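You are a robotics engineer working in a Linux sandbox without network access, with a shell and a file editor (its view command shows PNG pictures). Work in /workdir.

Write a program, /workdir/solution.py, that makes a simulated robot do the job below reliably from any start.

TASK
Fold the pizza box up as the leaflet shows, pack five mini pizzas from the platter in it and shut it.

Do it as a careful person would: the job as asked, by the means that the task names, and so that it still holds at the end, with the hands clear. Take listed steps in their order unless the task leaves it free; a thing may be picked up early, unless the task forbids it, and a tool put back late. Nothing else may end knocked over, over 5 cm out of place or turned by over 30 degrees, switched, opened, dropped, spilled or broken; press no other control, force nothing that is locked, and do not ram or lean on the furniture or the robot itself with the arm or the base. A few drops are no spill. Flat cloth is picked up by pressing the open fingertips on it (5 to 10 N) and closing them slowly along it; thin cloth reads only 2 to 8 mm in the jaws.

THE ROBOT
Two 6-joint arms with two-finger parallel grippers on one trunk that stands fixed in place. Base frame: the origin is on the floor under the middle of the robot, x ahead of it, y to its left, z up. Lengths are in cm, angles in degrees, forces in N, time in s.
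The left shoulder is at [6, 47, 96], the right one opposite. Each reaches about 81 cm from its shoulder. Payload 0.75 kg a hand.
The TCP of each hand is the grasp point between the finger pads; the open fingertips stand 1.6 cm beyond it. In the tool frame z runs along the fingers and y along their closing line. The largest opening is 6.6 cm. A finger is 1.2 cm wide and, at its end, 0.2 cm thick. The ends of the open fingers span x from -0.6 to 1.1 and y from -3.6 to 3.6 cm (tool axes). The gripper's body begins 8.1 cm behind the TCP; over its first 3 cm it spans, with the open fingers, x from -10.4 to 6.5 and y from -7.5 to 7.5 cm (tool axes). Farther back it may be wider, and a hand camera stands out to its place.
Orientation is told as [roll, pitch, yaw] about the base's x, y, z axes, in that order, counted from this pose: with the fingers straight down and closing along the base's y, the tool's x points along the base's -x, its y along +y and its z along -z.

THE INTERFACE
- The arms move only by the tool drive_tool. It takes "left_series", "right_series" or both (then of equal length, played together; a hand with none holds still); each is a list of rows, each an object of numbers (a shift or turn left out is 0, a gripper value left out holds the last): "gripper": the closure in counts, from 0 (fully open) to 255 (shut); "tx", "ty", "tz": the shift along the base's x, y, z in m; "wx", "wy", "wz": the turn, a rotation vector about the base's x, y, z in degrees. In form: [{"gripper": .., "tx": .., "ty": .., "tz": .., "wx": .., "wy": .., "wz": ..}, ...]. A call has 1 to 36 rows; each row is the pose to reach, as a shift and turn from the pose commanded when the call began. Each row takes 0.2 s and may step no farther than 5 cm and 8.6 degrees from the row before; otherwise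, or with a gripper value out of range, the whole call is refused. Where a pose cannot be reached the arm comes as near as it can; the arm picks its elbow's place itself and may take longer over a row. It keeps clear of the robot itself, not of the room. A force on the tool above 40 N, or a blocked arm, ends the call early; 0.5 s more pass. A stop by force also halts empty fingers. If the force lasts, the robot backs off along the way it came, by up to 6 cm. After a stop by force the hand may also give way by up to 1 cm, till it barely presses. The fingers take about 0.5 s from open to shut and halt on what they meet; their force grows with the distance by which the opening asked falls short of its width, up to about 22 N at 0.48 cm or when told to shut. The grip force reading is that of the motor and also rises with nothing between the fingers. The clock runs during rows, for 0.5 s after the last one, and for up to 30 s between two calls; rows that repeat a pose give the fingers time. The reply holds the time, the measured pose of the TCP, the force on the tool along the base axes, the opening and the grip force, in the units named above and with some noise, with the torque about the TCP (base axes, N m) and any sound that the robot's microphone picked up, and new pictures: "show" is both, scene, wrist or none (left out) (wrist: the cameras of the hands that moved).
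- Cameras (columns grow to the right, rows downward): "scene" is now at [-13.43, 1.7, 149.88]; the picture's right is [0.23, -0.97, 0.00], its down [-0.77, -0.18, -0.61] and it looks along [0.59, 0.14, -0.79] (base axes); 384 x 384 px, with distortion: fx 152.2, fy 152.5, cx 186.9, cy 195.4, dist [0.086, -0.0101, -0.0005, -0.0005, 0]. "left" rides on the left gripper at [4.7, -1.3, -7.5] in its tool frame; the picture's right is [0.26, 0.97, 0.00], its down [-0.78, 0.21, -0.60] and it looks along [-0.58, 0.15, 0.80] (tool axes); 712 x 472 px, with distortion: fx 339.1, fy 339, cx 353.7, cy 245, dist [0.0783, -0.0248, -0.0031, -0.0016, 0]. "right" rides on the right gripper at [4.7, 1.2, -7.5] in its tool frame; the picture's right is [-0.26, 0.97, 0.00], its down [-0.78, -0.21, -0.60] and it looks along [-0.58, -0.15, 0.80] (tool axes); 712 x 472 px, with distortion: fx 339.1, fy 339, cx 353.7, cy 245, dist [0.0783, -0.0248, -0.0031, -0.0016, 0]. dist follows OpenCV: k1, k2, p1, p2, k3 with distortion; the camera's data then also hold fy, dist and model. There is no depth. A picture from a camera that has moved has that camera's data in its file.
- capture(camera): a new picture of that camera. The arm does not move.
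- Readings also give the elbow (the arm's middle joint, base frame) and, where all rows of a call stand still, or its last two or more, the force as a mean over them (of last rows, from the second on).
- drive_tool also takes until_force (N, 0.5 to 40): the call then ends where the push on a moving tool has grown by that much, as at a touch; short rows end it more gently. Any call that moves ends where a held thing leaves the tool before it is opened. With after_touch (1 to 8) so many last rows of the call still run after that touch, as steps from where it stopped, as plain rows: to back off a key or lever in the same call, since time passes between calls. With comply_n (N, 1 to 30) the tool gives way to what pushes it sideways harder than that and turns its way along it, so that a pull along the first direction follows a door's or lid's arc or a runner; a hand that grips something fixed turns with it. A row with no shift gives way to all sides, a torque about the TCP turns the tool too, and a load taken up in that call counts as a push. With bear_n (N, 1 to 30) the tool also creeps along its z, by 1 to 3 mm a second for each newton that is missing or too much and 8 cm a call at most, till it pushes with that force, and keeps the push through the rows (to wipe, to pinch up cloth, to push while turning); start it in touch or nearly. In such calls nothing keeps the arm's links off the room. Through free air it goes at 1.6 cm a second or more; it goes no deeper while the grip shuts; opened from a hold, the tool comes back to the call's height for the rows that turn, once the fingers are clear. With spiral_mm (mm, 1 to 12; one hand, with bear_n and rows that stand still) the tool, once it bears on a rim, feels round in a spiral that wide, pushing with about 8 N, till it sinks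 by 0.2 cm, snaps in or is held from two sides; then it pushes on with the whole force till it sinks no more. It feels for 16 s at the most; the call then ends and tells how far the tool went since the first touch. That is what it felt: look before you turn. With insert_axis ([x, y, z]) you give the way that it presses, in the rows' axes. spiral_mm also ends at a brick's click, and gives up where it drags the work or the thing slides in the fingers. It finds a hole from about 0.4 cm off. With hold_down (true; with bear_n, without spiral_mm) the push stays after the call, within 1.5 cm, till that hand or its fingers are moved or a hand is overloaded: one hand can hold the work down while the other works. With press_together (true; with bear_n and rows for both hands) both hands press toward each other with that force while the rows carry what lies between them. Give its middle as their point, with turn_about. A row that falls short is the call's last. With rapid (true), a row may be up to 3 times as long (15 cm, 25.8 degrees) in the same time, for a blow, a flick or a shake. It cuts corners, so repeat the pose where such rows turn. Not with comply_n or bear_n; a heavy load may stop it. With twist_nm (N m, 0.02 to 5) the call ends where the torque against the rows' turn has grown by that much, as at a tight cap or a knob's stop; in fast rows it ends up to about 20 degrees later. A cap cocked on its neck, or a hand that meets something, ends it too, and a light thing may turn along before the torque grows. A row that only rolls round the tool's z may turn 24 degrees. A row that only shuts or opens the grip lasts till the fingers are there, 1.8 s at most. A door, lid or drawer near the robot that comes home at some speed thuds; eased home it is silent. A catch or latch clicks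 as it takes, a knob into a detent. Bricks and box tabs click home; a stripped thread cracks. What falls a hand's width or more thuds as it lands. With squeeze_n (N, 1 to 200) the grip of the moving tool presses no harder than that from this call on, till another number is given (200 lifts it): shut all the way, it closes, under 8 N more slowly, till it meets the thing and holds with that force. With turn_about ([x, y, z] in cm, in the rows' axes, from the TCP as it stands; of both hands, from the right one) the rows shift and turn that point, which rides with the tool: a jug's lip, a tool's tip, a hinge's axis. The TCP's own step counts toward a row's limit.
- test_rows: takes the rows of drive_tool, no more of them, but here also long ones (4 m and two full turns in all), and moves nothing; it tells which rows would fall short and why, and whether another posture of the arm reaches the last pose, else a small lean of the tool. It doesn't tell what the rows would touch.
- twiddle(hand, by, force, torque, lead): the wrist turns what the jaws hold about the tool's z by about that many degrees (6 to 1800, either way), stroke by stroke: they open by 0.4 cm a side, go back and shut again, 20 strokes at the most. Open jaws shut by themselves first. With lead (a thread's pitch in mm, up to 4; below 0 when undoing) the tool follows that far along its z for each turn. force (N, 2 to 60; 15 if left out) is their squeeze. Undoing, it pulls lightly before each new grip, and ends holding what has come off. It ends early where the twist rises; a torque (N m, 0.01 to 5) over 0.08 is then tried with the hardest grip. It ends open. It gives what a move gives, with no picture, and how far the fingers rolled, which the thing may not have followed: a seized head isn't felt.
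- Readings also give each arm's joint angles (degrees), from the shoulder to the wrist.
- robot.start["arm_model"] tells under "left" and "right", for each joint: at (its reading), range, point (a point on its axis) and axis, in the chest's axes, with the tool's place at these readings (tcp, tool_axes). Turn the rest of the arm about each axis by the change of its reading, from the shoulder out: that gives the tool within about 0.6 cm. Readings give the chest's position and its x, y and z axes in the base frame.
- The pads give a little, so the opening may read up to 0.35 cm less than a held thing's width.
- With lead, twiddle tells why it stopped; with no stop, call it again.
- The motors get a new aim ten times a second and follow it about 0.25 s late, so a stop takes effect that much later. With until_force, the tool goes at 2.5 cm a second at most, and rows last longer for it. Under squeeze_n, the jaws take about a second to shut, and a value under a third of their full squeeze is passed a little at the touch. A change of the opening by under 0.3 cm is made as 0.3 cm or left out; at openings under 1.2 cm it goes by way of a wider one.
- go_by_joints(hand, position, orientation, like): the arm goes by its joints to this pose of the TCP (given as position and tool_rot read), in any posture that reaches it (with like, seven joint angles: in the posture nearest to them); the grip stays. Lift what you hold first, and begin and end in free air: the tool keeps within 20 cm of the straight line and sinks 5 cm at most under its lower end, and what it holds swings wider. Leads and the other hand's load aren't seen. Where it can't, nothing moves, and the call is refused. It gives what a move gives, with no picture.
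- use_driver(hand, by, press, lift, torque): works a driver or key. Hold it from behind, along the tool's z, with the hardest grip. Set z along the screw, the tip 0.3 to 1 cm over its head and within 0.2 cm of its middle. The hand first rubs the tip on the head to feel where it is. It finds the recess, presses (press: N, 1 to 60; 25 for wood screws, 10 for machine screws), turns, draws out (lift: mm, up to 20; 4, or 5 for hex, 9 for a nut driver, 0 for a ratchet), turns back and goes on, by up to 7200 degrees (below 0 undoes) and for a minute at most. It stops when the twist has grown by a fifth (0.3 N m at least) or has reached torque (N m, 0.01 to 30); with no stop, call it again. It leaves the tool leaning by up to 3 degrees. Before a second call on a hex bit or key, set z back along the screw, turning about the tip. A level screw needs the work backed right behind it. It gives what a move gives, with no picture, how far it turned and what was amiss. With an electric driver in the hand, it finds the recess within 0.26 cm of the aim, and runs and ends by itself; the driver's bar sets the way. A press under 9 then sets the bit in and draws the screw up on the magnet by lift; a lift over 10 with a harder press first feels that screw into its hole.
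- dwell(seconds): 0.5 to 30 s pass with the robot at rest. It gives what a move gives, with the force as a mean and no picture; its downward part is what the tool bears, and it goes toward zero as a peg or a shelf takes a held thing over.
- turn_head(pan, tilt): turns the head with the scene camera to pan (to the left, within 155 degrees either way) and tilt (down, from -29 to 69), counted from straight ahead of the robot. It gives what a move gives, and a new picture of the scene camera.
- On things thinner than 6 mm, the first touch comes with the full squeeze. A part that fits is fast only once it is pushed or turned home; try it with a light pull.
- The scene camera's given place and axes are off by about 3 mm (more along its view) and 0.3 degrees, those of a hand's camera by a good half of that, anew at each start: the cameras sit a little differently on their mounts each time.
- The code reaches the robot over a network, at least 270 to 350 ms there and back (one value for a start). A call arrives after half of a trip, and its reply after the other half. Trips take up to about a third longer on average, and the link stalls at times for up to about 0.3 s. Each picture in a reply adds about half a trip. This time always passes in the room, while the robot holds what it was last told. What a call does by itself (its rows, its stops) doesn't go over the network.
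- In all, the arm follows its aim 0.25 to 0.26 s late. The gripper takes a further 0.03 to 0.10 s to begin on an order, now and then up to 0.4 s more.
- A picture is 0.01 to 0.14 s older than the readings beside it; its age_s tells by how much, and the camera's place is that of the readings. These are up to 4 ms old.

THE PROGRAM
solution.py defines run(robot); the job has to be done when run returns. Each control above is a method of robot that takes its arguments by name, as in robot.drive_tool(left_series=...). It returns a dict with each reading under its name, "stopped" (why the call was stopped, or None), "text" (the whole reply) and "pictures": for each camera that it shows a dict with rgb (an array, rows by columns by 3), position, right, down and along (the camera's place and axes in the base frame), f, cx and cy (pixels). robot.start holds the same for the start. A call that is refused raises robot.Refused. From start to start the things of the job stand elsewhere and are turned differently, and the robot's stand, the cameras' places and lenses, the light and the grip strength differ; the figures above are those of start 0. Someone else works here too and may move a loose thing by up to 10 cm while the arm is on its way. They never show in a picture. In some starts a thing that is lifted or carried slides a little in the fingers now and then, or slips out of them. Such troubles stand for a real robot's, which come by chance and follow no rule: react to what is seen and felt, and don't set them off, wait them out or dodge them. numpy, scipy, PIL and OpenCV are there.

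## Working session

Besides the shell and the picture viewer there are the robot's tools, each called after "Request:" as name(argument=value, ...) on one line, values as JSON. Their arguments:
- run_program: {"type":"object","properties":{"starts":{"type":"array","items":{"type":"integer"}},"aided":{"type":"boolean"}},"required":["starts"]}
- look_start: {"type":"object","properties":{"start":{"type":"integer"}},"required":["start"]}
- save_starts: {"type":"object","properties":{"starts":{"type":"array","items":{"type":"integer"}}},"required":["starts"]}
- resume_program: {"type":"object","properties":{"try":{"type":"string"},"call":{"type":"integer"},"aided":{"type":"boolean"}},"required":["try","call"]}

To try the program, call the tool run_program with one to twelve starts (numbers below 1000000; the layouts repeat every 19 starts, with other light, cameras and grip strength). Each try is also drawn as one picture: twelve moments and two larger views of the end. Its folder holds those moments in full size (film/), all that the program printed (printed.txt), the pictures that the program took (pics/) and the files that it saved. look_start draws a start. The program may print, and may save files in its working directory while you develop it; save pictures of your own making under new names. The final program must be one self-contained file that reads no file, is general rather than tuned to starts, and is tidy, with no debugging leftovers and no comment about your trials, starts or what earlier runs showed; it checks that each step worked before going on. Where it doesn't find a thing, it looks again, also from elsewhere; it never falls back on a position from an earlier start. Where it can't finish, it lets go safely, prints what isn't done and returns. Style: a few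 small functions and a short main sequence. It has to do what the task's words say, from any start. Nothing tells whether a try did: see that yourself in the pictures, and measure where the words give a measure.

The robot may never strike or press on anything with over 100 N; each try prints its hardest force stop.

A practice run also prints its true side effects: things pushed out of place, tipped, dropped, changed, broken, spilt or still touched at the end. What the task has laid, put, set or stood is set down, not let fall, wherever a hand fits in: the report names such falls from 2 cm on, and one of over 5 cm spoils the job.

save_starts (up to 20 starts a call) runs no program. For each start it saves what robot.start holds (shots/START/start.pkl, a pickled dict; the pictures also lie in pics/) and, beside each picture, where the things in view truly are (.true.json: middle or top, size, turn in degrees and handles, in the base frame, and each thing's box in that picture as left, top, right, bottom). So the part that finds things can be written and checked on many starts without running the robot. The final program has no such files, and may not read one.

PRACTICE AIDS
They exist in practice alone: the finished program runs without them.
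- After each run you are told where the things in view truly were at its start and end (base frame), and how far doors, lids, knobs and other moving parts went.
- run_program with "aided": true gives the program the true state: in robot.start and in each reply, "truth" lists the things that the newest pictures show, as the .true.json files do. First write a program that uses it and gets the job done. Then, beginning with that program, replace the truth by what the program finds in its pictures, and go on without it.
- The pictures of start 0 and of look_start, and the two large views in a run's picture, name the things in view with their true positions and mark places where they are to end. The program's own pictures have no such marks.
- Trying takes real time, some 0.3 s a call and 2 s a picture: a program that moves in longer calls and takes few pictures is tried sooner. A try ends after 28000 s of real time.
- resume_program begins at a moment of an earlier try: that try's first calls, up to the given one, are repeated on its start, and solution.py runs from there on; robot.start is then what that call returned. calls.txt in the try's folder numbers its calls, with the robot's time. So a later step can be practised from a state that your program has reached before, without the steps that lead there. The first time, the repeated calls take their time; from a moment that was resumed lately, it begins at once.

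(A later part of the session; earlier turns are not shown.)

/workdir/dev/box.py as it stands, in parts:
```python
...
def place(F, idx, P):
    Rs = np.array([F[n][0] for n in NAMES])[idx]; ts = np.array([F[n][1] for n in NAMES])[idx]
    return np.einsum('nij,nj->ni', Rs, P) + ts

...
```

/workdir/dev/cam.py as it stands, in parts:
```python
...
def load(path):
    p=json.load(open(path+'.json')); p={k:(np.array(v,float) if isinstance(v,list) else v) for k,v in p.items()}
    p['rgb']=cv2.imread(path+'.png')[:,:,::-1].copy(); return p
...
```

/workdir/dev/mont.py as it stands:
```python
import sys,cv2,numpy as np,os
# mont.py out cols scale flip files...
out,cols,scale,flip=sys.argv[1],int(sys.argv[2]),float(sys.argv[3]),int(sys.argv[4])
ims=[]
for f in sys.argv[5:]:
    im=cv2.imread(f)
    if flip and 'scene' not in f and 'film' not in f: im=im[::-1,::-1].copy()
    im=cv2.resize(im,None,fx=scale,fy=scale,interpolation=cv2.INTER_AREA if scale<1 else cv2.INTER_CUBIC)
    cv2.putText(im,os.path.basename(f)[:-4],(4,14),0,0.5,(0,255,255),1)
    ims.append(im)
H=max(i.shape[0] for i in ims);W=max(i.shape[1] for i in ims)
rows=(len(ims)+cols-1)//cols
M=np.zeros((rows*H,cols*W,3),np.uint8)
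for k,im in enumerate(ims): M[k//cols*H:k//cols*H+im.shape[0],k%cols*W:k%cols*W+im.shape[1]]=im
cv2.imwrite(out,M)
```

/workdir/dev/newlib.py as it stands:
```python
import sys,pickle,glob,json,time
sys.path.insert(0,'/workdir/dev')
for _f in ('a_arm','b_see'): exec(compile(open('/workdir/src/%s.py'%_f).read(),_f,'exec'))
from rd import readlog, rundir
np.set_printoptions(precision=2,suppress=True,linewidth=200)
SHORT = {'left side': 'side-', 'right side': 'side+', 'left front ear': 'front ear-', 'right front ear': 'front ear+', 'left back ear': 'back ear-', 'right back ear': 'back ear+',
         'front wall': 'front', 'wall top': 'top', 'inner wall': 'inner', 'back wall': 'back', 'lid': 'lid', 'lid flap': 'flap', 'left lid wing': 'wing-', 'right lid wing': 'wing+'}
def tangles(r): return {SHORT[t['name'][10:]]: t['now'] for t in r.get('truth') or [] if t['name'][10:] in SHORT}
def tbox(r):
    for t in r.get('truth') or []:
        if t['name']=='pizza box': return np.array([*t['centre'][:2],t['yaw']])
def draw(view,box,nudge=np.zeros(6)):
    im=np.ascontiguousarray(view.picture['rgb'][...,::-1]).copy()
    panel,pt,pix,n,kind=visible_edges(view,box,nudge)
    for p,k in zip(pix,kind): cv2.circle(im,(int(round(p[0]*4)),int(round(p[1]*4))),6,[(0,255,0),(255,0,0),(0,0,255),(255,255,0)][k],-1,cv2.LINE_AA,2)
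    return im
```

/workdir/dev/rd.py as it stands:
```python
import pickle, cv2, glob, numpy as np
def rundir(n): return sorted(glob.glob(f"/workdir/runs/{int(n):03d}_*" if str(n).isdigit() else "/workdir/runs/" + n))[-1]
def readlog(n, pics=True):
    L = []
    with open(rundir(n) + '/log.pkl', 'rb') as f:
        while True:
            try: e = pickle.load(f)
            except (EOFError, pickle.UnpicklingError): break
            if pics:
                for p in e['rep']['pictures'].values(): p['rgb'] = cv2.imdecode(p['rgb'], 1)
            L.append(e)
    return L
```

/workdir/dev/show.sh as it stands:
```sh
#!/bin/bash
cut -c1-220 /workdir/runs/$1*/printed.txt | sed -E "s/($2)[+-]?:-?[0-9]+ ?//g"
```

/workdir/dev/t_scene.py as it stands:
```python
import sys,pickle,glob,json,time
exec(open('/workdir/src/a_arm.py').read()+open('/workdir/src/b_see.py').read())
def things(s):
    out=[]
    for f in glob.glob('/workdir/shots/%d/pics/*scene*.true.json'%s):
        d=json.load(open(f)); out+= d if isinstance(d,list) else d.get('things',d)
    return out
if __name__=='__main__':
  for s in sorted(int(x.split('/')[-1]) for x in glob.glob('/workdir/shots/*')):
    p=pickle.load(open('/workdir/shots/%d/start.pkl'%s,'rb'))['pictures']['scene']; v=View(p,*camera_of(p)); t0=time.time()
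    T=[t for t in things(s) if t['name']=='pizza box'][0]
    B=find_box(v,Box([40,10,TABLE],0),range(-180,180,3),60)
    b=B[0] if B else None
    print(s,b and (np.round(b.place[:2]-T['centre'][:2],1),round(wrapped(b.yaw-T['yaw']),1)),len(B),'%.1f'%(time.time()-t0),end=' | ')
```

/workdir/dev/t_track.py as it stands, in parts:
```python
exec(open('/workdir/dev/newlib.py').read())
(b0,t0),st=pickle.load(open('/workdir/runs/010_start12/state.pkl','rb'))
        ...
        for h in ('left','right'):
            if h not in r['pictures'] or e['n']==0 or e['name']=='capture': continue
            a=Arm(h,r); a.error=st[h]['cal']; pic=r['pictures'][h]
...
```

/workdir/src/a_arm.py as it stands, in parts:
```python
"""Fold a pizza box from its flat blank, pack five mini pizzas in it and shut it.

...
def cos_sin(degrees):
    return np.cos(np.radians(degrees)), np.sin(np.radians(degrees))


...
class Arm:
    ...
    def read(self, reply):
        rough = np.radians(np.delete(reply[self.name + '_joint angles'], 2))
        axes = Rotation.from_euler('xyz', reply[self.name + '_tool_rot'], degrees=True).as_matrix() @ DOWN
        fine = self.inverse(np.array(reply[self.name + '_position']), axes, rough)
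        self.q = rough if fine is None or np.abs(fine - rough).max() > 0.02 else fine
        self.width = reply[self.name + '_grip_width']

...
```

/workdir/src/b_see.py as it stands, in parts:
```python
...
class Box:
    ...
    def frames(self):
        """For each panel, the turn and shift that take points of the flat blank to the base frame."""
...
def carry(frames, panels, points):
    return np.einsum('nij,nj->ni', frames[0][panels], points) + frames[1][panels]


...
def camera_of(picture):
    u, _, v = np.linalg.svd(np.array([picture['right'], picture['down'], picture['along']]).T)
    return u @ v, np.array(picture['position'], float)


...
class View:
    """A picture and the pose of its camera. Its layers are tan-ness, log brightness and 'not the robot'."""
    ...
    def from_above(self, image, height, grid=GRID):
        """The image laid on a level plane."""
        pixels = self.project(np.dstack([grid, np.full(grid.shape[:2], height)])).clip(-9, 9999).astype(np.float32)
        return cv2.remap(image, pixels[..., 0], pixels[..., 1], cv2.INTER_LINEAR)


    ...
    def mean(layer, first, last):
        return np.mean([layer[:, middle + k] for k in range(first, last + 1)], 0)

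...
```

```bash
cd /workdir; for n in 12 13; do echo "## exp$n"; grep -v '^def run' dev/exp$n.py | cut -c1-260; done; dev/show.sh 020 'xx' | cut -c1-200 | head -60; python3 dev/mont.py tmp/m.png 3 1.5 0 shots/0/pics/000_scene.png shots/7/pics/000_scene.png shots/12/pics/000_scene.png shots/1/pics/000_scene.png shots/10/pics/000_scene.png shots/6/pics/000_scene.png
```

```text
## exp12
    D = Dev(robot, 1500, '/workdir/runs/018_start12/pinched.pkl'); L, Rr, box = D.L, D.R, D.box
    hold(D, Rr, 0, -7, 24)
    stroke(D, L, 'side-', (-9.65, 5), (-1, 0), (0, -1), 4.8, 20, 150)
    stroke(D, L, 'side+', (9.65, 7), (1, 0), (0, -1), 4.8, 25, 155)
    D.fly({L: at(box, [0, 14, 14], tool(-90, 25), 6.6)}, 'away', show='both'); D.mark('sides')
    if min(D.ang('side+'), D.ang('side-')) < 60: return
    ear(D, L, 1, 1, 15, stops=(90,)); ear(D, L, -1, 1, 10, 160)
    D.fly({L: at(box, [0, 14, 14], tool(-90, 25), 6.6)}, 'away', show='both'); D.mark('bears')
    unhold(D, Rr); D.fly({Rr: at(box, [0, -18, 14], tool(80, 25), 6.6)}, 'away', show='both')
    hold(D, L, 0, 5, 18, 30)
    ear(D, Rr, -1, -1, 15); ear(D, Rr, 1, -1, 30)
    D.fly({Rr: at(box, [0, -18, 14], tool(80, 25), 6.6)}, 'away', show='both'); D.mark('fears')
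    if min(D.ang('fear+'), D.ang('fear-')) < 55: return
    far = ('inner', (0, -20.2))
    for top in (35, 100): stroke(D, Rr, 'front', (0, -10.16), (0, -1), (1, 0), 10.04, 5, top, beta=20, pre=4, k0=0.5, far=far)
    D.mark('front')
    if D.ang('front') > 25: roll(D, Rr, 5); D.mark('rolled')
## exp13
    D = Dev(robot, 1500, '/workdir/runs/020_start12/bears.pkl'); L, Rr, box = D.L, D.R, D.box
    unhold(D, Rr); D.fly({Rr: at(box, [0, -18, 14], tool(80, 25), 6.6)}, 'away', show='both')
    hold(D, L, 0, 6, 20, 30)
    ear(D, Rr, -1, -1, 15, 108); ear(D, Rr, 1, -1, 30, 108)
    D.fly({Rr: at(box, [0, -18, 14], tool(80, 25), 6.6)}, 'away', show='both'); D.mark('fears')
    far = ('inner', (0, -20.2))
    for _ in range(3):
        stroke(D, Rr, 'front', (0, -10.16), (0, -1), (1, 0), 10.04, 5, 92, beta=20, pre=4, k0=0.5, far=far, stops=(30, 45, 60, 75))
        if D.ang('front') > 25: break
    else: return
    D.mark('front')
    roll(D, Rr, 5, [(85, 15, 27), (85, 30, 27), (83, 50, 27), (82, 70, 27), (84, 90, 27), (86, 105, 24), (88, 120, 20), (90, 135, 15), (90, 150, 10), (90, 165, 5), (90, 180, 0)]); D.mark('rolled')
    D.rig.take(D.robot.capture(camera='left'))
1 above | r [-0.14 -7.05  7.14] e[-0.14 -0.05  0.14] F[-4 -5  3] w0.0/16| box [-0.1 -0.5  0.2] -1 t0 side+:9 side-:10
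2 hold | r [-0.02 -7.05  0.53] e[-0.02 -0.05  0.23] F[ 1  0 22] w0.0/16| box [-0.1 -0.5  0.1] -1 t0 side+:9 side-:10
3 above | l [-15.15   5.03   6.97] e[ 0.01  0.03 -0.02] F[ 4 -5 -3] w6.6/0| box [-0.1 -0.5  0.1] -1 t0 side+:9 side-:10
4 engage | l [-14.36   5.2    0.06] e[0.1  0.2  0.02] F[-8  3  4] w6.6/0| box [-0.1 -0.5  0.1] -1 t0 side+:9 side-:10
5 push 150 | l [-6.57  4.96  2.45] e[ 0.16 -0.04  0.38] F[-7  4 17] w6.6/1| box [ 0.  -0.5  0.1] -2 t0 bear-:-17 fear-:-17 side+:9 side-:143
6 back | l [-11.88   5.07   8.32] e[ 0.08  0.07 -0.09] F[ 0  1 -5] w6.6/0| box [ 0.  -0.5  0.1] -2 t0 bear-:-7 fear-:-7 side+:9 side-:74
7 above | l [15.32  7.38  6.74] e[ 0.16  0.38 -0.25] F[-9  5  1] w6.6/0| box [-0.1 -0.5  0.1] -1 t0 fear-:-7 side+:9 side-:74
8 engage | l [14.91  7.3  -0.  ] e[ 0.44  0.3  -0.04] F[14 -2  6] w6.6/0| box [-0.1 -0.5  0.1] -1 t0 fear-:-7 side+:9 side-:74
9 push 155 | l [7.05 7.01 2.23] e[0.48 0.01 0.43] F[ 3  2 16] w6.6/1| box [-0.4 -0.4  0.1] 1 t0 bear+:-6 fear+:-6 fear-:-7 side+:138 side-:74
10 back | l [11.87  7.01  8.49] e[ 0.13  0.01 -0.01] F[ 0 -1 -4] w6.6/0| box [-0.4 -0.4  0.1] 1 t0 fear-:-7 side+:71 side-:74
11 away | l [ 3.45 13.94 13.97] e[ 0.03 -0.08 -0.03] F[ 7 -2 -1] w6.6/0| box [-0.4 -0.4  0.1] 1 t0 fear-:-7 side+:71 side-:74
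MARK sides 11
12 above | l [12.42 14.41  6.92] e[0.06 0.22 0.  ] F[-6  4  0] w0.0/18| box [-0.1 -0.5  0.1] -1 t0 fear-:-7 side+:71 side-:74
13 down | l [12.49 14.39  1.92] e[0.13 0.2  0.01] F[ 2 -1  3] w0.0/18| box [-0.1 -0.5  0.1] -1 t0 fear-:-7 side+:71 side-:74
14 ear 90 | l [ 6.93 11.21  3.93] e[0.19 0.25 0.1 ] F[-6  5  2] w4.5/0| box [-0.1 -0.5  0.1] -1 t0 bear+:87 fear-:-7 side+:78 side-:74
15 ear 145 | l [8.04 7.54 3.36] e[ 0.07  0.19 -0.04] F[-7  6  1] w3.2/0| box [-0.1 -0.5  0.1] -1 t0 bear+:144 fear-:-7 side+:71 side-:74
16 back | l [ 7.33 12.97  8.68] e[0.01 0.05 0.08] F[-1  0 -4] w4.0/0| box [-0.1 -0.5  0.1] -1 t0 bear+:75 fear-:-7 side+:72 side-:74
17 above | l [-12.61  13.89   6.71] e[ 0.07 -0.07 -0.24] F[ 4 -4 -4] w0.0/18| box [-0.1 -0.5  0.1] -1 t0 bear-:-7 fear-:-7 side+:72 side-:74
18 down | l [-12.71  13.84   1.92] e[-0.03 -0.12 -0.04] F[0 0 4] w0.0/18| box [-0.1 -0.5  0.1] -1 t0 bear-:-7 fear-:-7 side+:72 side-:74
19 ear 160 | l [-8.6   6.77  3.11] e[ 0.04 -0.02 -0.02] F[-2  3  2] w2.4/0| box [-0.1 -0.5  0.1] -1 t0 bear-:158 fear-:-7 side+:72 side-:72
20 back | l [-7.29 12.95  8.42] e[-0.12  0.03 -0.13] F[ 0  0 -4] w4.0/0| box [-0.1 -0.5  0.1] -1 t0 bear-:84 fear-:-7 side+:72 side-:74
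21 away | l [ 3.44 13.97 13.95] e[ 0.04  0.07 -0.05] F[-4  3  0] w6.5/0| box [-0.1 -0.5  0.1] -1 t0 bear+:75 bear-:84 fear-:-7 side+:72 side-:74
MARK bears 21
22 unhold | r [-0.01 -7.1   8.45] e[-0.09  0.    0.15] F[ 0  0 -5] w0.0/17| box [-0.1 -0.5  0.2] -1 t0 bear+:75 bear-:84 fear-:-7 side+:72 side-:74
23 away | r [  0.08 -18.18  14.  ] e[ 0.09 -0.18 -0.  ] F[ 6  4 -2] w6.6/0| box [-0.1 -0.5  0.2] -1 t0 bear+:75 bear-:84 fear-:-7
24 above | l [-0.13  5.    7.04] e[-0.13 -0.    0.04] F[1 0 2] w0.0/18| box [-0.1 -0.5  0.2] -1 t0 bear+:75 bear-:84 side+:72 side-:74
25 hold | l [-0.14  5.    0.32] e[-0.14  0.    0.02] F[ 1 -2 12] w0.0/18| box [ 0.  -0.6  0.1] -1 t0 bear+:75 bear-:84 side+:72 side-:74
26 above | r [-12.59 -13.93   7.01] e[0.08 0.02 0.09] F[1 1 3] w0.0/18| box [-0.1 -0.5  0.1] -1 t0 bear+:75 bear-:84 fear-:-7 side+:72 side-:74
27 down | r [-12.57 -13.93   2.01] e[0.1  0.02 0.09] F[2 0 3] w0.0/18| box [-0.1 -0.5  0.1] -1 t0 bear+:75 bear-:84 fear-:-6 side+:72 side-:74
28 ear 145 | r [-7.6  -7.55  3.43] e[ 0.19 -0.2   0.11] F[-4 -7  1] w3.3/0| box [-0.1 -0.5  0.1] -1 t0 bear+:75 bear-:84 fear-:140 side+:72 side-:76
29 back | r [ -7.01 -12.92   8.61] e[ 0.15 -0.01  0.1 ] F[ 0  1 -5] w4.0/0| box [-0.1 -0.5  0.1] -1 t0 bear+:75 bear-:84 fear-:73 side+:72 side-:74
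30 above | r [ 12.68 -14.63   6.75] e[ 0.32 -0.49 -0.05] F[-10  -5   0] w0.0/18| box [-0.1 -0.5  0.1] -1 t0 bear+:75 bear-:84 side+:72 side-:74
31 down | r [ 12.46 -14.52   1.72] e[ 0.1  -0.37 -0.08] F[-4 -2  3] w0.0/18| box [-0.1 -0.5  0.1] -1 t0 bear+:75 bear-:84 side+:72 side-:74
32 ear 145 | r [ 8.08 -7.58  3.34] e[ 0.13 -0.28  0.07] F[-9 -7  2] w3.3/0| box [-0.1 -0.5  0.1] -1 t0 bear+:75 bear-:84 fear+:142 side+:68 side-:74
33 back | r [  7.48 -12.85   8.75] e[0.11 0.02 0.28] F[ 2  1 -4] w3.9/0| box [-0.2 -0.5  0.1] -1 t0 bear+:75 bear-:84 fear+:73 side+:71 side-:74
34 away | r [ -3.42 -17.39  14.01] e[-0.07 -0.08  0.01] F[ 6  6 -2] w6.6/0| box [-0.2 -0.5  0.1] -1 t0 bear+:75 bear-:84 fear+:73 fear-:73 side+:71 side-:74
MARK fears 34
35 above | r [ -0.03 -21.29   6.8 ] e[-0.03 -0.16 -0.11] F[-2  0  2] w6.6/0| box [-0.1 -0.5  0.1] -1 t0 bear+:75 bear-:84 fear+:73 side+:71 side-:74
36 engage | r [  0.01 -20.28   0.15] e[0.01 0.16 0.24] F[-6 -9  4] w6.6/0| box [-0.1 -0.4  0.1] -1 t0 bear+:75 bear-:84 fear+:73 fear-:73 side-:74
37 push 35 | r [ -0.58 -17.84   5.92] e[-0.58  0.86  0.22] F[ 0  0 -5] w6.6/0| box [-0.1 -0.4  0.1] -1 t0 bear+:75 bear-:84 fear+:73 fear-:73 inner:1 side-:74
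38 back | r [  0.16 -21.18  10.82] e[0.16 0.02 0.11] F[ 1  1 -4] w6.6/0| box [-0.1 -0.4  0.1] -1 t0 bear+:75 bear-:84 fear+:73 inner:1 side+:71 side-:74
39 above | r [  0.09 -21.16   6.97] e[ 0.09 -0.07  0.05] F[ 1 -1  3] w6.6/0| box [-0.1 -0.5  0.1] -1 t0 bear+:75 bear-:84 fear+:73 inner:1 side+:71 side-:74
40 engage | r [ -0.14 -20.33   0.15] e[-0.14  0.06  0.23] F[-6 -8  3] w6.6/1| box [-0.1 -0.5  0.1] -1 t0 bear+:75 bear-:84 fear+:73 fear-:73 inner:1 side-:74 top:1
41 push 100 | r [ 0.03 -8.64  9.08] e[0.04 0.36 0.28] F[-5 -9  2] w6.6/1| box [-0.1 -0.5  0.1] -1 t0 bear+:75 bear-:84 fear+:102 front:95 inner:7 side+:68 side-:70 top:8
42 back | r [  0.13 -15.66  13.21] e[ 0.13 -0.01  0.1 ] F[ 0  0 -5] w6.6/0| box [-0.1 -0.5  0.1] -1 t0 bear+:75 bear-:84 fear+:73 front:46 inner:1 side+:68 side-:70 top:1
MARK front 42
43 above | r [  0.03 -17.61   9.48] e[ 0.03 -0.11  0.01] F[ 6  4 -3] w4.2/0| box [-0.1 -0.5  0.1] -1 t0 bear+:75 bear-:84 fear+:73 front:46 inner:1 side+:68 side-:70 top:1
44 near | r [  0.22 -16.75   6.44] e[ 0.22 -0.08  0.24] F[-1 -1 -4] w4.2/0| box [-0.1 -0.5  0.1] -1 t0 bear+:75 bear-:84 fear+:73 front:49 inner:1 side+:68 side-:70 top:1
45 wall up | r [  0.11 -10.74   9.06] e[ 0.11 -0.06  0.06] F[-5 -7  0] w4.1/0| box [-0.1 -0.5  0.1] -1 t0 bear+:75 bear-:84 fear+:88 fear-:88 front:86 inner:3 side-:69 top:3
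46 ps 90 | r [ 0.05 -5.92  6.55] e[0.05 0.39 0.67] F[-6 -6 11] w4.6/2| box [-0.1 -0.5  0.1] -1 t0 bear+:75 bear-:84 fear+:129 fear-:129 front:101 inner:13 side-:69 top:45
47 ps 135 | r [ 0.07 -5.67  6.16] e[0.07 1.31 3.2 ] F[-16 -15  29] w3.6/4| box [-0.1 -0.5  0.1] -1 t0 bear+:75 bear-:84 fear+:137 fear-:136 front:102 inner:17 side-:71 top:48
48 ps 180 CLOSE 1.0 | r [ 0.14 -6.46  4.8 ] e[0.14 2.58 3.21] F[-2  3 17] w1.4/7| box [-0.1 -0.5  0.1] -1 t0 bear+:75 bear-:84 fear+:153 fear-:153 front:115 inner:10 side-:52 top:59
49 squeeze CLOSE 1.1 | r [ 0.17 -7.09  4.68] e[0.17 2.38 3.09] F[-4 -1 19] w0.5/23| box [-0.1 -0.5  0.1] -1 t0 bear+:75 bear-:84 fear+:156 fear-:155 front:118 inner:4 side-:50 top:58
50 open CLOSE 1.6 | r [ 0.16 -6.57  4.12] e[0.16 1.64 2.53] F[-4  0 17] w3.0/0| box [-0.1 -0.5  0.1] -1 t0 bear+:75 bear-:84 fear+:163 fear-:163 front:123 inner:4 side-:46 top:79
51 up | r [ 0.02 -8.16  8.81] e[0.02 0.07 0.22] F[ 0  0 -4] w3.0/0| box [-0.1 -0.5  0.1] -1 t0 bear+:75 bear-:84 fear+:95 fear-:95 front:82 inner:4 side-:57 top:42
MARK rolled 51
```

View /workdir/tmp/m.png

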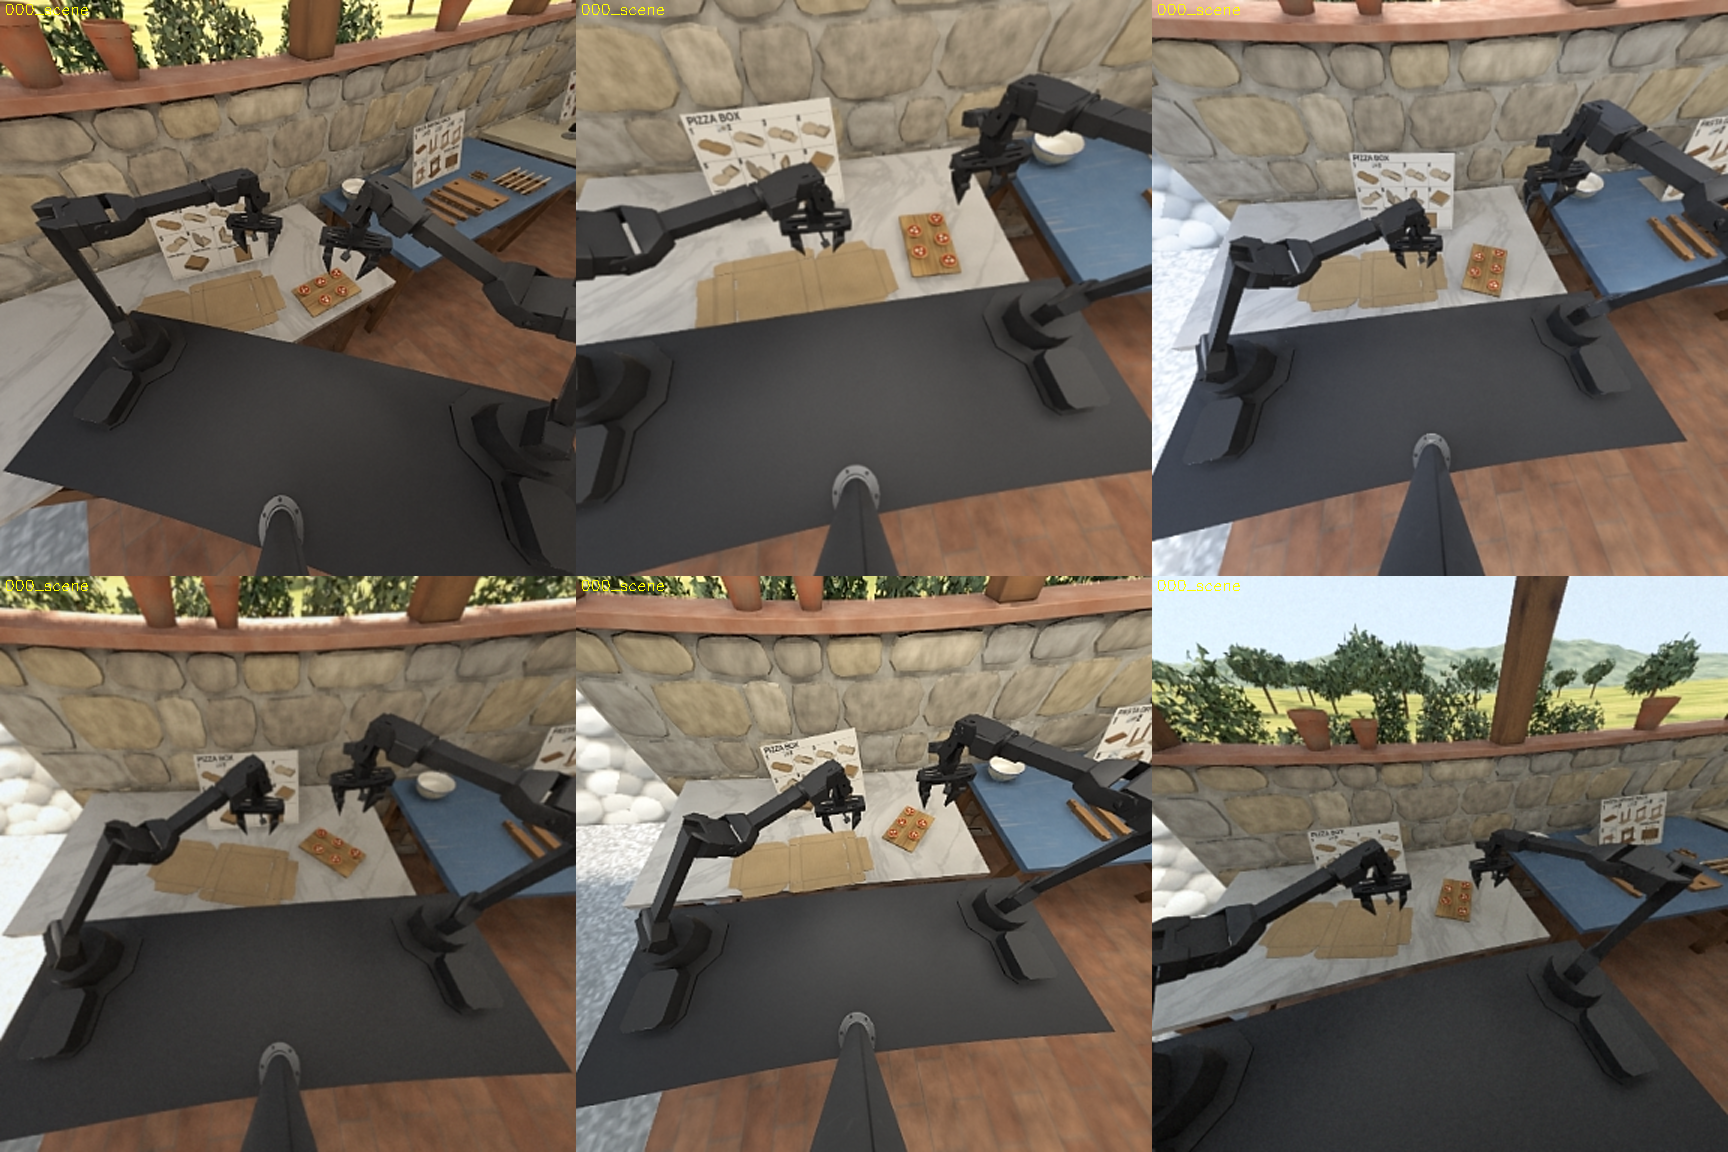

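```bash
cd /workdir/dev; cat > t_map.py <<'E'
exec(open('/workdir/dev/newlib.py').read())
ims=[]
G=np.stack(np.meshgrid(np.arange(90,5,-0.33),np.arange(75,-60,-0.33),indexing='ij'),-1)
for s in range(19):
    p=pickle.load(open('/workdir/shots/%d/start.pkl'%s,'rb'))['pictures']['scene']; v=View(p,*camera_of(p))
    im=np.ascontiguousarray(v.from_above(p['rgb'],74.2,G)[...,::-1])
    b=Box([41,7,74],0); F=b.frames()
    for i,o in enumerate(OUTLINES):
        c=carry(F,[i]*len(o),np.c_[o,np.zeros(len(o))]); px=np.c_[(75-c[:,1])/0.33,(90-c[:,0])/0.33].round().astype(np.int32)
        cv2.polylines(im,[px],True,(0,255,0),1)
    cv2.putText(im,str(s),(4,20),0,0.7,(0,255,255),2); ims.append(im)
ims.append(ims[0]*0)
cv2.imwrite('/workdir/tmp/m.png',np.vstack([np.hstack(ims[i:i+4]) for i in range(0,20,4)]))
E
python3 t_map.py
```

```text
(no output)
```

View /workdir/tmp/m.png

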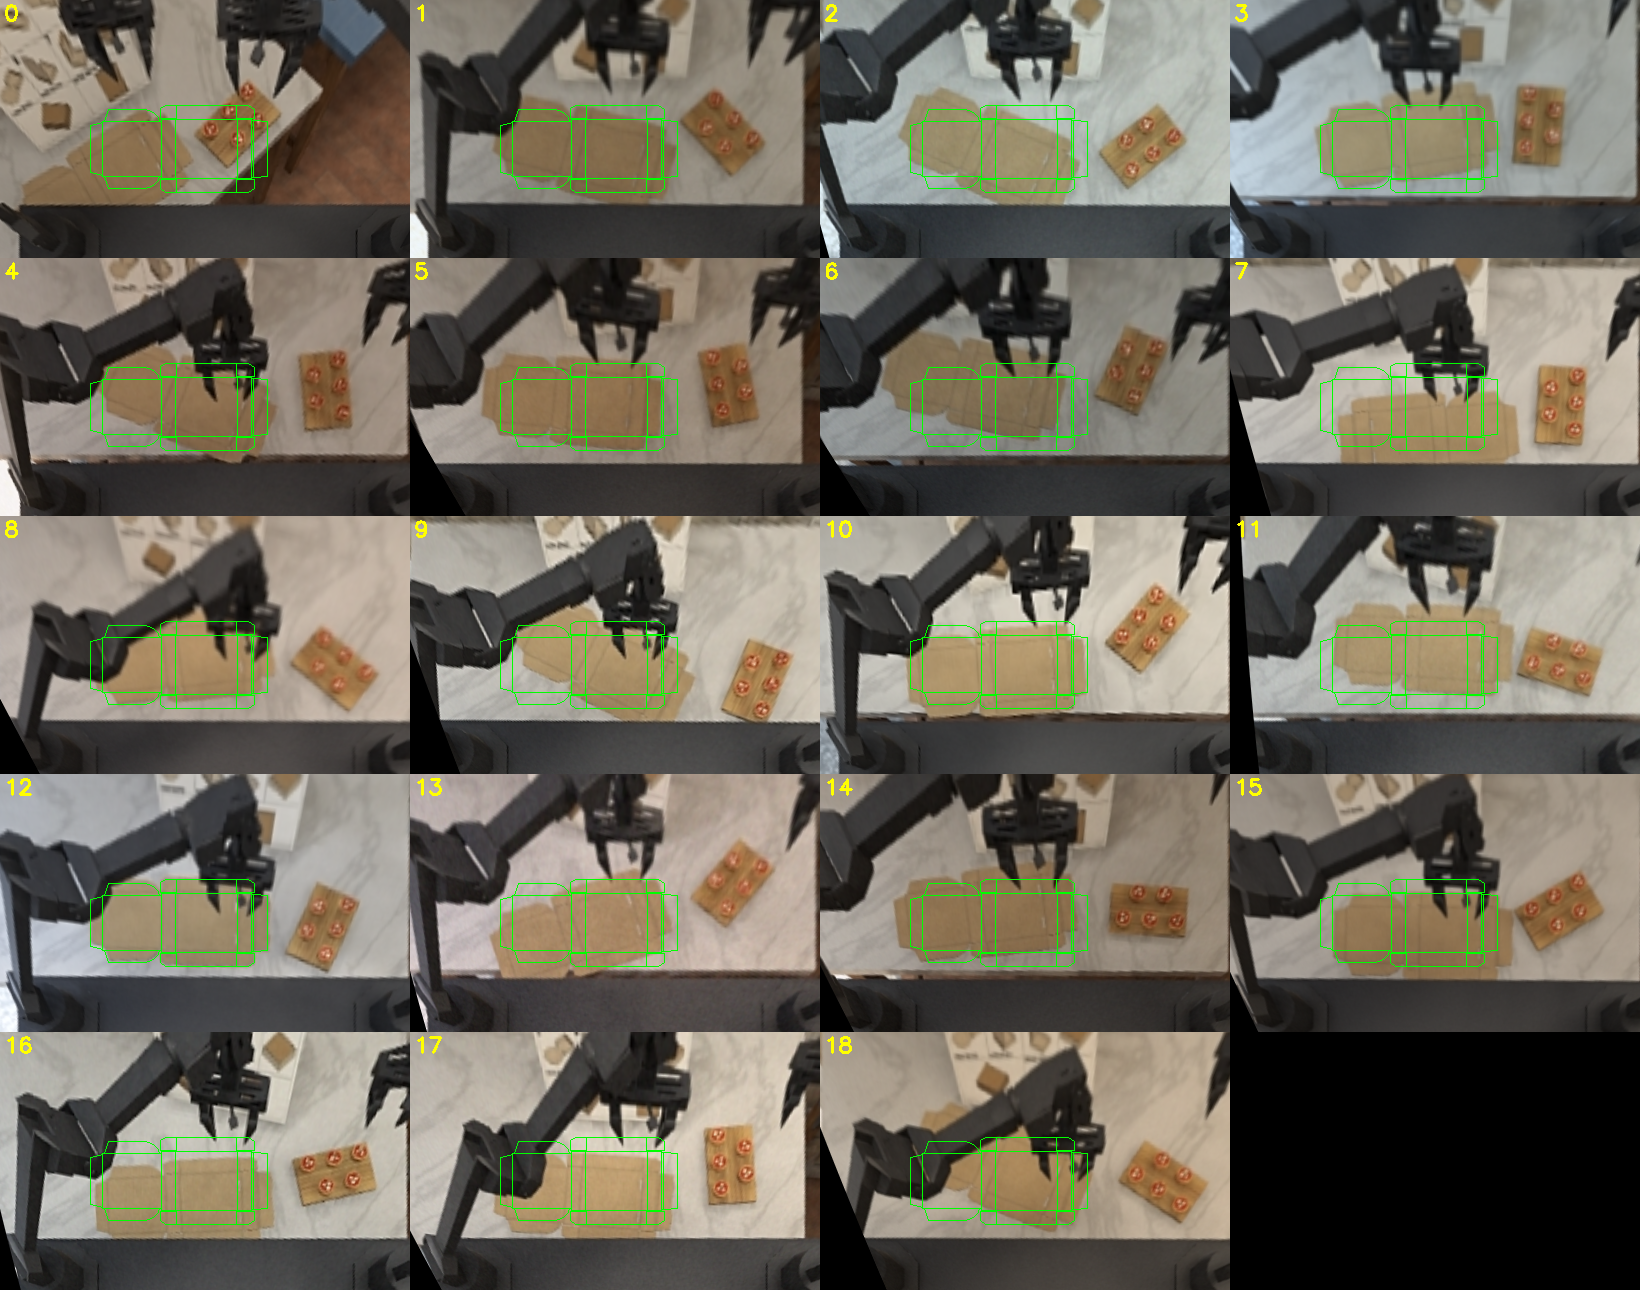

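```bash
cd /workdir/dev; cat > t_piz.py <<'E'
exec(open('/workdir/dev/newlib.py').read())
from t_scene import things
ims=[]
for s in (1,3,6,8,10,13,20,24,31,45):
    S=pickle.load(open('/workdir/shots/%d/start.pkl'%s,'rb'))['pictures']
    P=np.array([t['centre'] for t in things(s) if t['name']=='mini pizza']); c=P.mean(0)
    G=np.stack(np.meshgrid(np.arange(c[0]+16,c[0]-16,-0.1),np.arange(c[1]+16,c[1]-16,-0.1),indexing='ij'),-1)
    for cam in ('scene','right'):
        p=S[cam]; v=View(p,*camera_of(p)); im=np.ascontiguousarray(v.from_above(p['rgb'],76.8,G)[...,::-1])[:320,:320]
        cv2.putText(im,str(s),(4,20),0,0.7,(0,255,255),2); ims.append(im)
cv2.imwrite('/workdir/tmp/m.png',np.vstack([np.hstack(ims[i:i+4]) for i in range(0,20,4)]))
E
python3 t_piz.py; sed -n 40,85p track.py
```

```text
    prof = cv2.remap(L, m[..., 0], m[..., 1], cv2.INTER_LINEAR, borderValue=(0, 0, 0))
    tan, lum, val = prof[..., 0], prof[..., 1], prof[..., 2]
    c = np.arange(8, len(off) - 8)
    mean = lambda a, lo, hi: sum(a[:, c + k] for k in range(lo, hi + 1)) / (hi - lo + 1)
    lit = np.minimum(mean(val, -7, -4), mean(val, 4, 7)) > dark
    step = (mean(tan, -3, -1) - mean(tan, 1, 3)) / 0.05
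    step *= np.clip((mean(tan, -7, -4) - mean(tan, 4, 7)) / 0.07, 0, 1)
    ridge = (np.minimum(mean(lum, -8, -5), mean(lum, 5, 8)) - mean(lum, -2, 2)) / 0.03
    slot = (np.minimum(mean(tan, -8, -6), mean(tan, 6, 8)) - mean(tan, -3, 3)) / 0.02
    fold = np.abs(mean(lum, -2, -1) - mean(lum, 1, 2)) / 0.05
    kind = E['kind'][:, None]
    score = np.select([kind == 0, kind == 1, kind == 2], [step, fold, slot], ridge) * lit * np.isin(kind, kinds)
    j = np.argmax(np.minimum(score, 4 + 0.2 * score) * (1 - 0.4 * (off[c] / (reach + 1)) ** 2), 1).clip(1, len(c) - 2)
    r = np.arange(len(j)); a, b, d = score[r, j - 1], score[r, j], score[r, j + 1]
    sub = np.clip(0.5 * (a - d) / np.minimum(a - 2 * b + d, -1e-6), -0.5, 0.5)
    return off[c][j] + sub, (b > 1) & (b >= a) & (b >= d), lit[:, len(c) // 2]

def fit(pic, R, t, ang, free=(), reaches=(50, 30, 16, 8, 5, 4), sig=(4.0, 1.5), siga=15.0, dark=45):
    """Camera pose (R, t) in the box frame and the free angles that lay the model on the picture."""
    L = layers(pic); R0_, t0, a0 = R, t, dict(ang); x = np.zeros(6 + len(free))
    prior = np.r_[[np.radians(sig[0])] * 3, [sig[1]] * 3, [siga] * len(free)]
    def state(x):
        return Rot.from_rotvec(x[:3]).as_matrix() @ R0_, t0 + x[3:6], {**a0, **{n: a0.get(n, 0) + x[6 + i] for i, n in enumerate(free)}}
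    info = dict(n=0, good=0, rms=9, cov=np.diag(prior ** 2))
    for reach in reaches:
        E = edge_points(pic, *state(x))
        if len(E['uv']) < 10: break
        d, ok, lit = match(L, E, reach, dark, (0,) if reach > 16 else (0, 1, 2, 3) if reach < 9 else (0, 2))
        if ok.sum() < 10: break
        goal = (E['uv'] + E['nor'] * d[:, None])[ok]; idx, P, nor = E['idx'][ok], E['P'][ok], E['nor'][ok]
        base = np.array([1, 0.6, 1, 0.5])[E['kind'][ok]]
        def res(x):
            R, t, a = state(x)
            return ((project(pic, R, t, place(frames(a), idx, P)) - goal) * nor).sum(1)
        r0, x0 = res(x), x.copy()
        J = np.array([(res(x + e * s * 1e-3) - r0) / (s * 1e-3) for e, s in zip(np.eye(len(x)), prior)]).T
        for sc in (reach, reach / 2, reach / 4, reach / 4, max(reach / 6, 1), max(reach / 6, 1)):
            r = r0 + J @ (x - x0); w = base / (1 + (r / sc) ** 2) ** 2 / (2.5 + reach / 5) ** 2
            H = J.T @ (J * w[:, None]) + np.diag(prior ** -2.0)
            x = x - np.linalg.solve(H, J.T @ (w * r) + x / prior ** 2)
        good = np.abs(r) < 2
        info = dict(n=int((lit & (E['kind'] == 0)).sum()), good=int((good & (E['kind'][ok] == 0)).sum()), rms=float(np.sqrt(np.mean(r[good] ** 2))) if good.any() else 9,
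                    cov=np.linalg.inv(H), k=E['k'][ok], r=r / E['px'][ok], kind=E['kind'][ok], goal=goal)
    return (*state(x), info)
def campose(pic): return np.array([pic['right'], pic['down'], pic['along']]).T, np.array(pic['position'], float)
def ortho(R): U, _, V = np.linalg.svd(R); return U @ V
```

View /workdir/tmp/m.png

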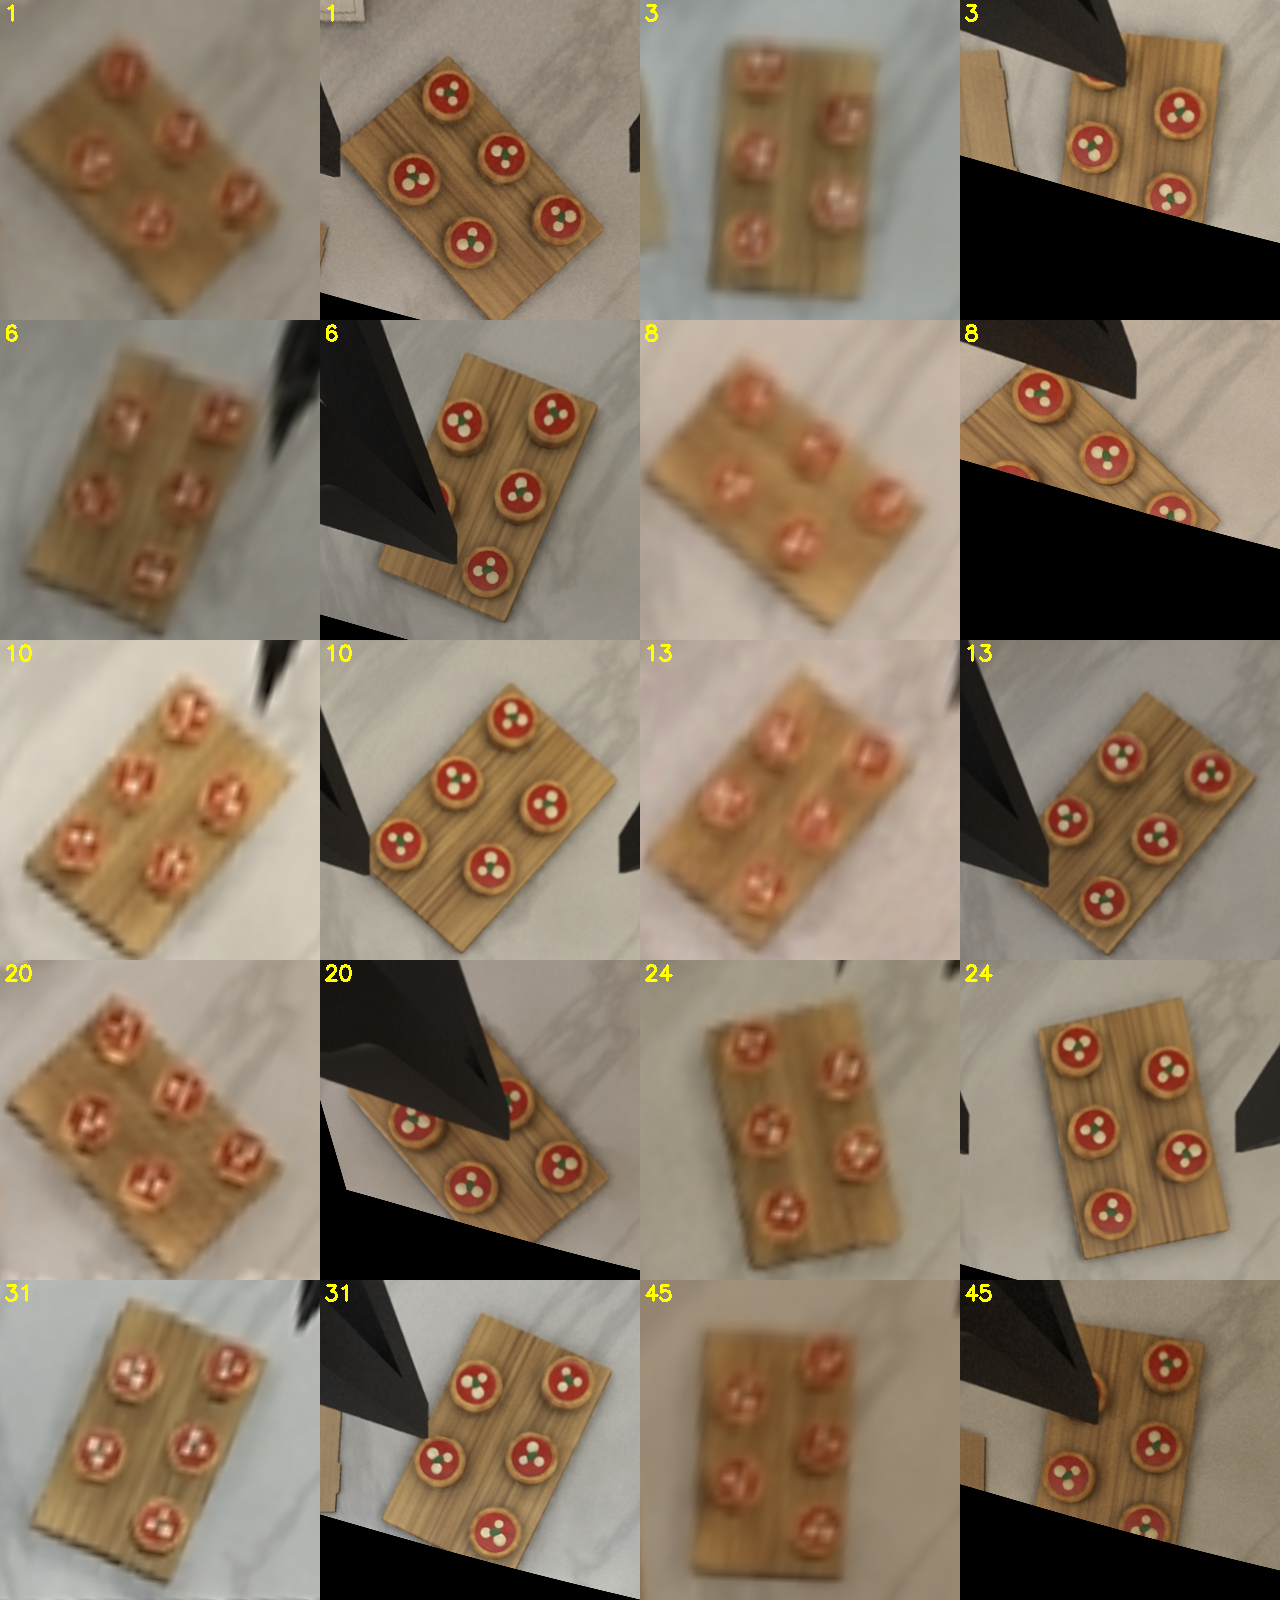

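```bash
cd /workdir; python3 - <<'E'
s=open('src/b_see.py').read()
s+='''

def square(centre, half, cell):
    """A grid of points on a square."""
    ticks = np.arange(-round(half / cell), round(half / cell) + 1) * cell
    return np.stack(np.meshgrid(centre[0] + ticks, centre[1] + ticks, indexing='ij'), -1)


def redness(view, height, grid):
    """How red the picture is on a level plane; card, wood and the table give about 0."""
    red, green, blue = view.from_above(view.picture['rgb'].astype(np.float32), height, grid).transpose(2, 0, 1)
    return (red - 2 * green + blue) / (red + green + blue + 25)


def find_pizzas(view, centre, half):
    """The places of the pizzas in a square round centre, clearest first: red discs with a paler ring all round."""
    grid, patch = square(centre, half, 0.25), square((0, 0), 4, 0.25)
    red, radius = redness(view, centre[2], grid), np.linalg.norm(patch, axis=-1)
    disc, ring = (radius > 0.7) & (radius < 1.9), (radius > 2.8) & (radius < 3.9)
    halves = [patch @ cos_sin(angle) > 0.5 for angle in range(0, 360, 60)]
    score = np.min([cv2.filter2D(red, -1, (disc & h) / (disc & h).sum() - (ring & h) / (ring & h).sum()) for h in halves], 0)
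    peaks = (score > 0.035) & (score == cv2.dilate(score, np.ones((25, 25))))
    return [np.array([*p, centre[2]]) for p in grid[peaks][np.argsort(-score[peaks])]]


def sauce_centre(view, place):
    """The exact middle of a pizza in a close view, or None if its sauce is not seen whole."""
    grid = square(place, 3.2, 0.05)
    red = cv2.GaussianBlur(redness(view, place[2], grid), (0, 0), 1)
    sauce = (red > 0.55 * np.percentile(red, 92)) & (np.linalg.norm(grid - place[:2], axis=-1) < 2.9)
    hull = cv2.convexHull(grid[sauce].astype(np.float32))
    middle, radius = cv2.minEnclosingCircle(hull)
    return np.array([*middle, place[2]]) if 1.6 < radius < 2.5 and cv2.contourArea(hull) > 2.6 * radius ** 2 else None
'''
open('src/b_see.py','w').write(s)
E
cd dev; cat > t_piz.py <<'E'
exec(open('/workdir/dev/newlib.py').read())
from t_scene import things
for s in sorted(int(x.split('/')[-1]) for x in glob.glob('/workdir/shots/*')):
    S=pickle.load(open('/workdir/shots/%d/start.pkl'%s,'rb'))['pictures']
    P=np.array([t['centre'] for t in things(s) if t['name']=='mini pizza'])
    p=S['scene']; v=View(p,*camera_of(p)); F=find_pizzas(v,np.array([42,-18,76.8]),36)
    d=[np.linalg.norm(P[:,:2]-f[:2],axis=1).min() for f in F]
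    p=S['right']; v=View(p,*camera_of(p)); W=find_pizzas(v,np.array([42,-18,76.8]),36); C=[sauce_centre(v,w) for w in W]
    print(s,len(P),len(F),np.round(d,1),[f[:2] for f,x in zip(F,d) if x>2],'|',len(W),[None if c is None else round(float(np.linalg.norm(c-w)),1) for c,w in zip(C,W)])
E
python3 t_piz.py
```

```text
0 5 5 [0.5 0.5 0.4 0.4 0.7] [] | 5 [0.1, 0.1, 0.2, 0.1, None]
1 5 5 [0.2 0.6 0.4 0.5 0.5] [] | 6 [0.1, 0.2, 0.2, 0.1, 0.1, None]
2 5 5 [0.2 0.2 0.2 0.4 0.1] [] | 4 [0.2, 0.2, 0.1, None]
3 5 5 [1.1 1.  1.9 1.1 1. ] [] | 3 [0.1, 0.2, 0.1]
4 5 5 [0.7 0.6 0.7 0.1 0.3] [] | 5 [0.1, 0.1, 0.2, 0.0, 0.0]
5 5 5 [0.7 0.7 0.7 0.7 1.4] [] | 5 [0.1, 0.1, 0.1, 0.1, 0.2]
6 5 5 [0.2 0.1 1.1 0.4 0.4] [] | 4 [0.2, 0.1, 0.2, 0.2]
7 5 5 [0.4 0.3 0.1 0.1 0.2] [] | 5 [0.1, 0.1, 0.2, 0.2, 0.3]
8 5 5 [0.7 1.  0.3 1.1 0.7] [] | 3 [0.1, 0.2, None]
9 5 5 [0.4 0.1 0.1 0.3 0.2] [] | 2 [0.2, 0.2]
10 5 5 [0.2 0.2 0.4 1.2 1.2] [] | 5 [0.1, 0.1, 0.2, 0.1, 0.1]
11 5 5 [0.4 0.5 0.2 0.6 0.6] [] | 5 [0.2, 0.1, None, 0.2, None]
12 5 5 [0.9 0.9 0.5 0.9 1. ] [] | 4 [0.1, 0.1, 0.1, 0.2]
13 5 5 [1.7 1.3 1.  0.9 0.9] [] | 5 [0.1, 0.1, 0.1, 0.2, 0.2]
14 5 5 [0.6 0.6 1.  0.6 0.5] [] | 2 [0.1, 0.2]
15 5 5 [0.4 0.3 0.3 0.5 0.7] [] | 3 [0.1, 0.2, None]
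16 5 5 [0.8 0.8 0.6 0.8 1.3] [] | 5 [0.1, 0.1, 0.0, 0.2, None]
17 5 5 [0.4 0.3 0.4 0.3 0.2] [] | 5 [0.2, 0.1, 0.0, 0.1, None]
18 5 5 [0.3 0.3 0.1 0.4 0.1] [] | 5 [0.1, 0.1, 0.2, 0.2, 0.1]
19 5 5 [0.3 0.4 0.3 0.4 0.2] [] | 4 [0.1, 0.1, 0.1, 0.1]
20 5 5 [0.5 0.8 0.2 0.3 0.4] [] | 5 [0.3, 0.1, None, None, None]
21 5 5 [0.5 0.2 0.1 0.3 0.5] [] | 4 [0.1, 0.2, 0.2, 0.1]
22 5 5 [0.8 0.7 0.8 1.1 1. ] [] | 5 [0.1, 0.1, 0.2, 0.1, 0.3]
23 5 5 [0.5 0.4 0.7 0.3 0.3] [] | 5 [0.1, 0.2, 0.1, 0.1, 0.1]
24 5 5 [0.2 0.4 0.3 0.4 0.4] [] | 5 [0.1, 0.1, 0.1, 0.2, 0.1]
25 5 5 [0.6 0.7 0.6 0.7 1. ] [] | 5 [0.1, 0.1, 0.2, 0.3, 0.3]
26 5 5 [0.3 0.3 0.1 0.4 0.4] [] | 5 [0.1, 0.1, 0.2, 0.2, None]
27 5 5 [0.5 0.4 0.3 0.4 0.6] [] | 3 [0.1, 0.2, 0.0]
28 5 5 [0.8 0.7 0.8 0.9 1. ] [] | 5 [0.1, 0.1, 0.0, 0.1, 0.1]
29 5 5 [1.  0.9 0.8 1.1 0.7] [] | 4 [0.2, 0.1, 0.1, 0.1]
30 5 5 [0.3 0.1 0.1 0.5 0.3] [] | 4 [0.1, 0.2, 0.1, 0.2]
31 5 5 [1.  0.9 1.  1.  1.1] [] | 5 [0.1, 0.1, 0.1, 0.1, 0.1]
32 5 5 [0.1 0.3 0.5 1.3 0.8] [] | 5 [0.0, 0.1, 0.2, 0.1, 0.2]
33 5 5 [0.5 0.7 0.5 1.8 1.1] [] | 5 [0.2, 0.1, 0.2, 0.1, 0.3]
34 5 5 [0.5 1.  1.  0.7 0.9] [] | 4 [0.0, 0.2, 0.1, 0.4]
35 5 5 [0.9 0.9 0.6 0.6 0.9] [] | 4 [0.1, 0.2, 0.1, 0.1]
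36 5 5 [1.1 1.3 2.6 1.2 2.6] [array([ 51.5 , -24.75]), array([ 48.25, -32.25])] | 4 [0.0, 0.1, 0.1, None]
38 5 5 [0.4 0.4 0.3 0.5 0.1] [] | 5 [0.3, 0.2, 0.2, None, None]
45 5 5 [1.4 1.3 0.9 1.1 0.9] [] | 3 [0.0, 0.2, 0.1]
```

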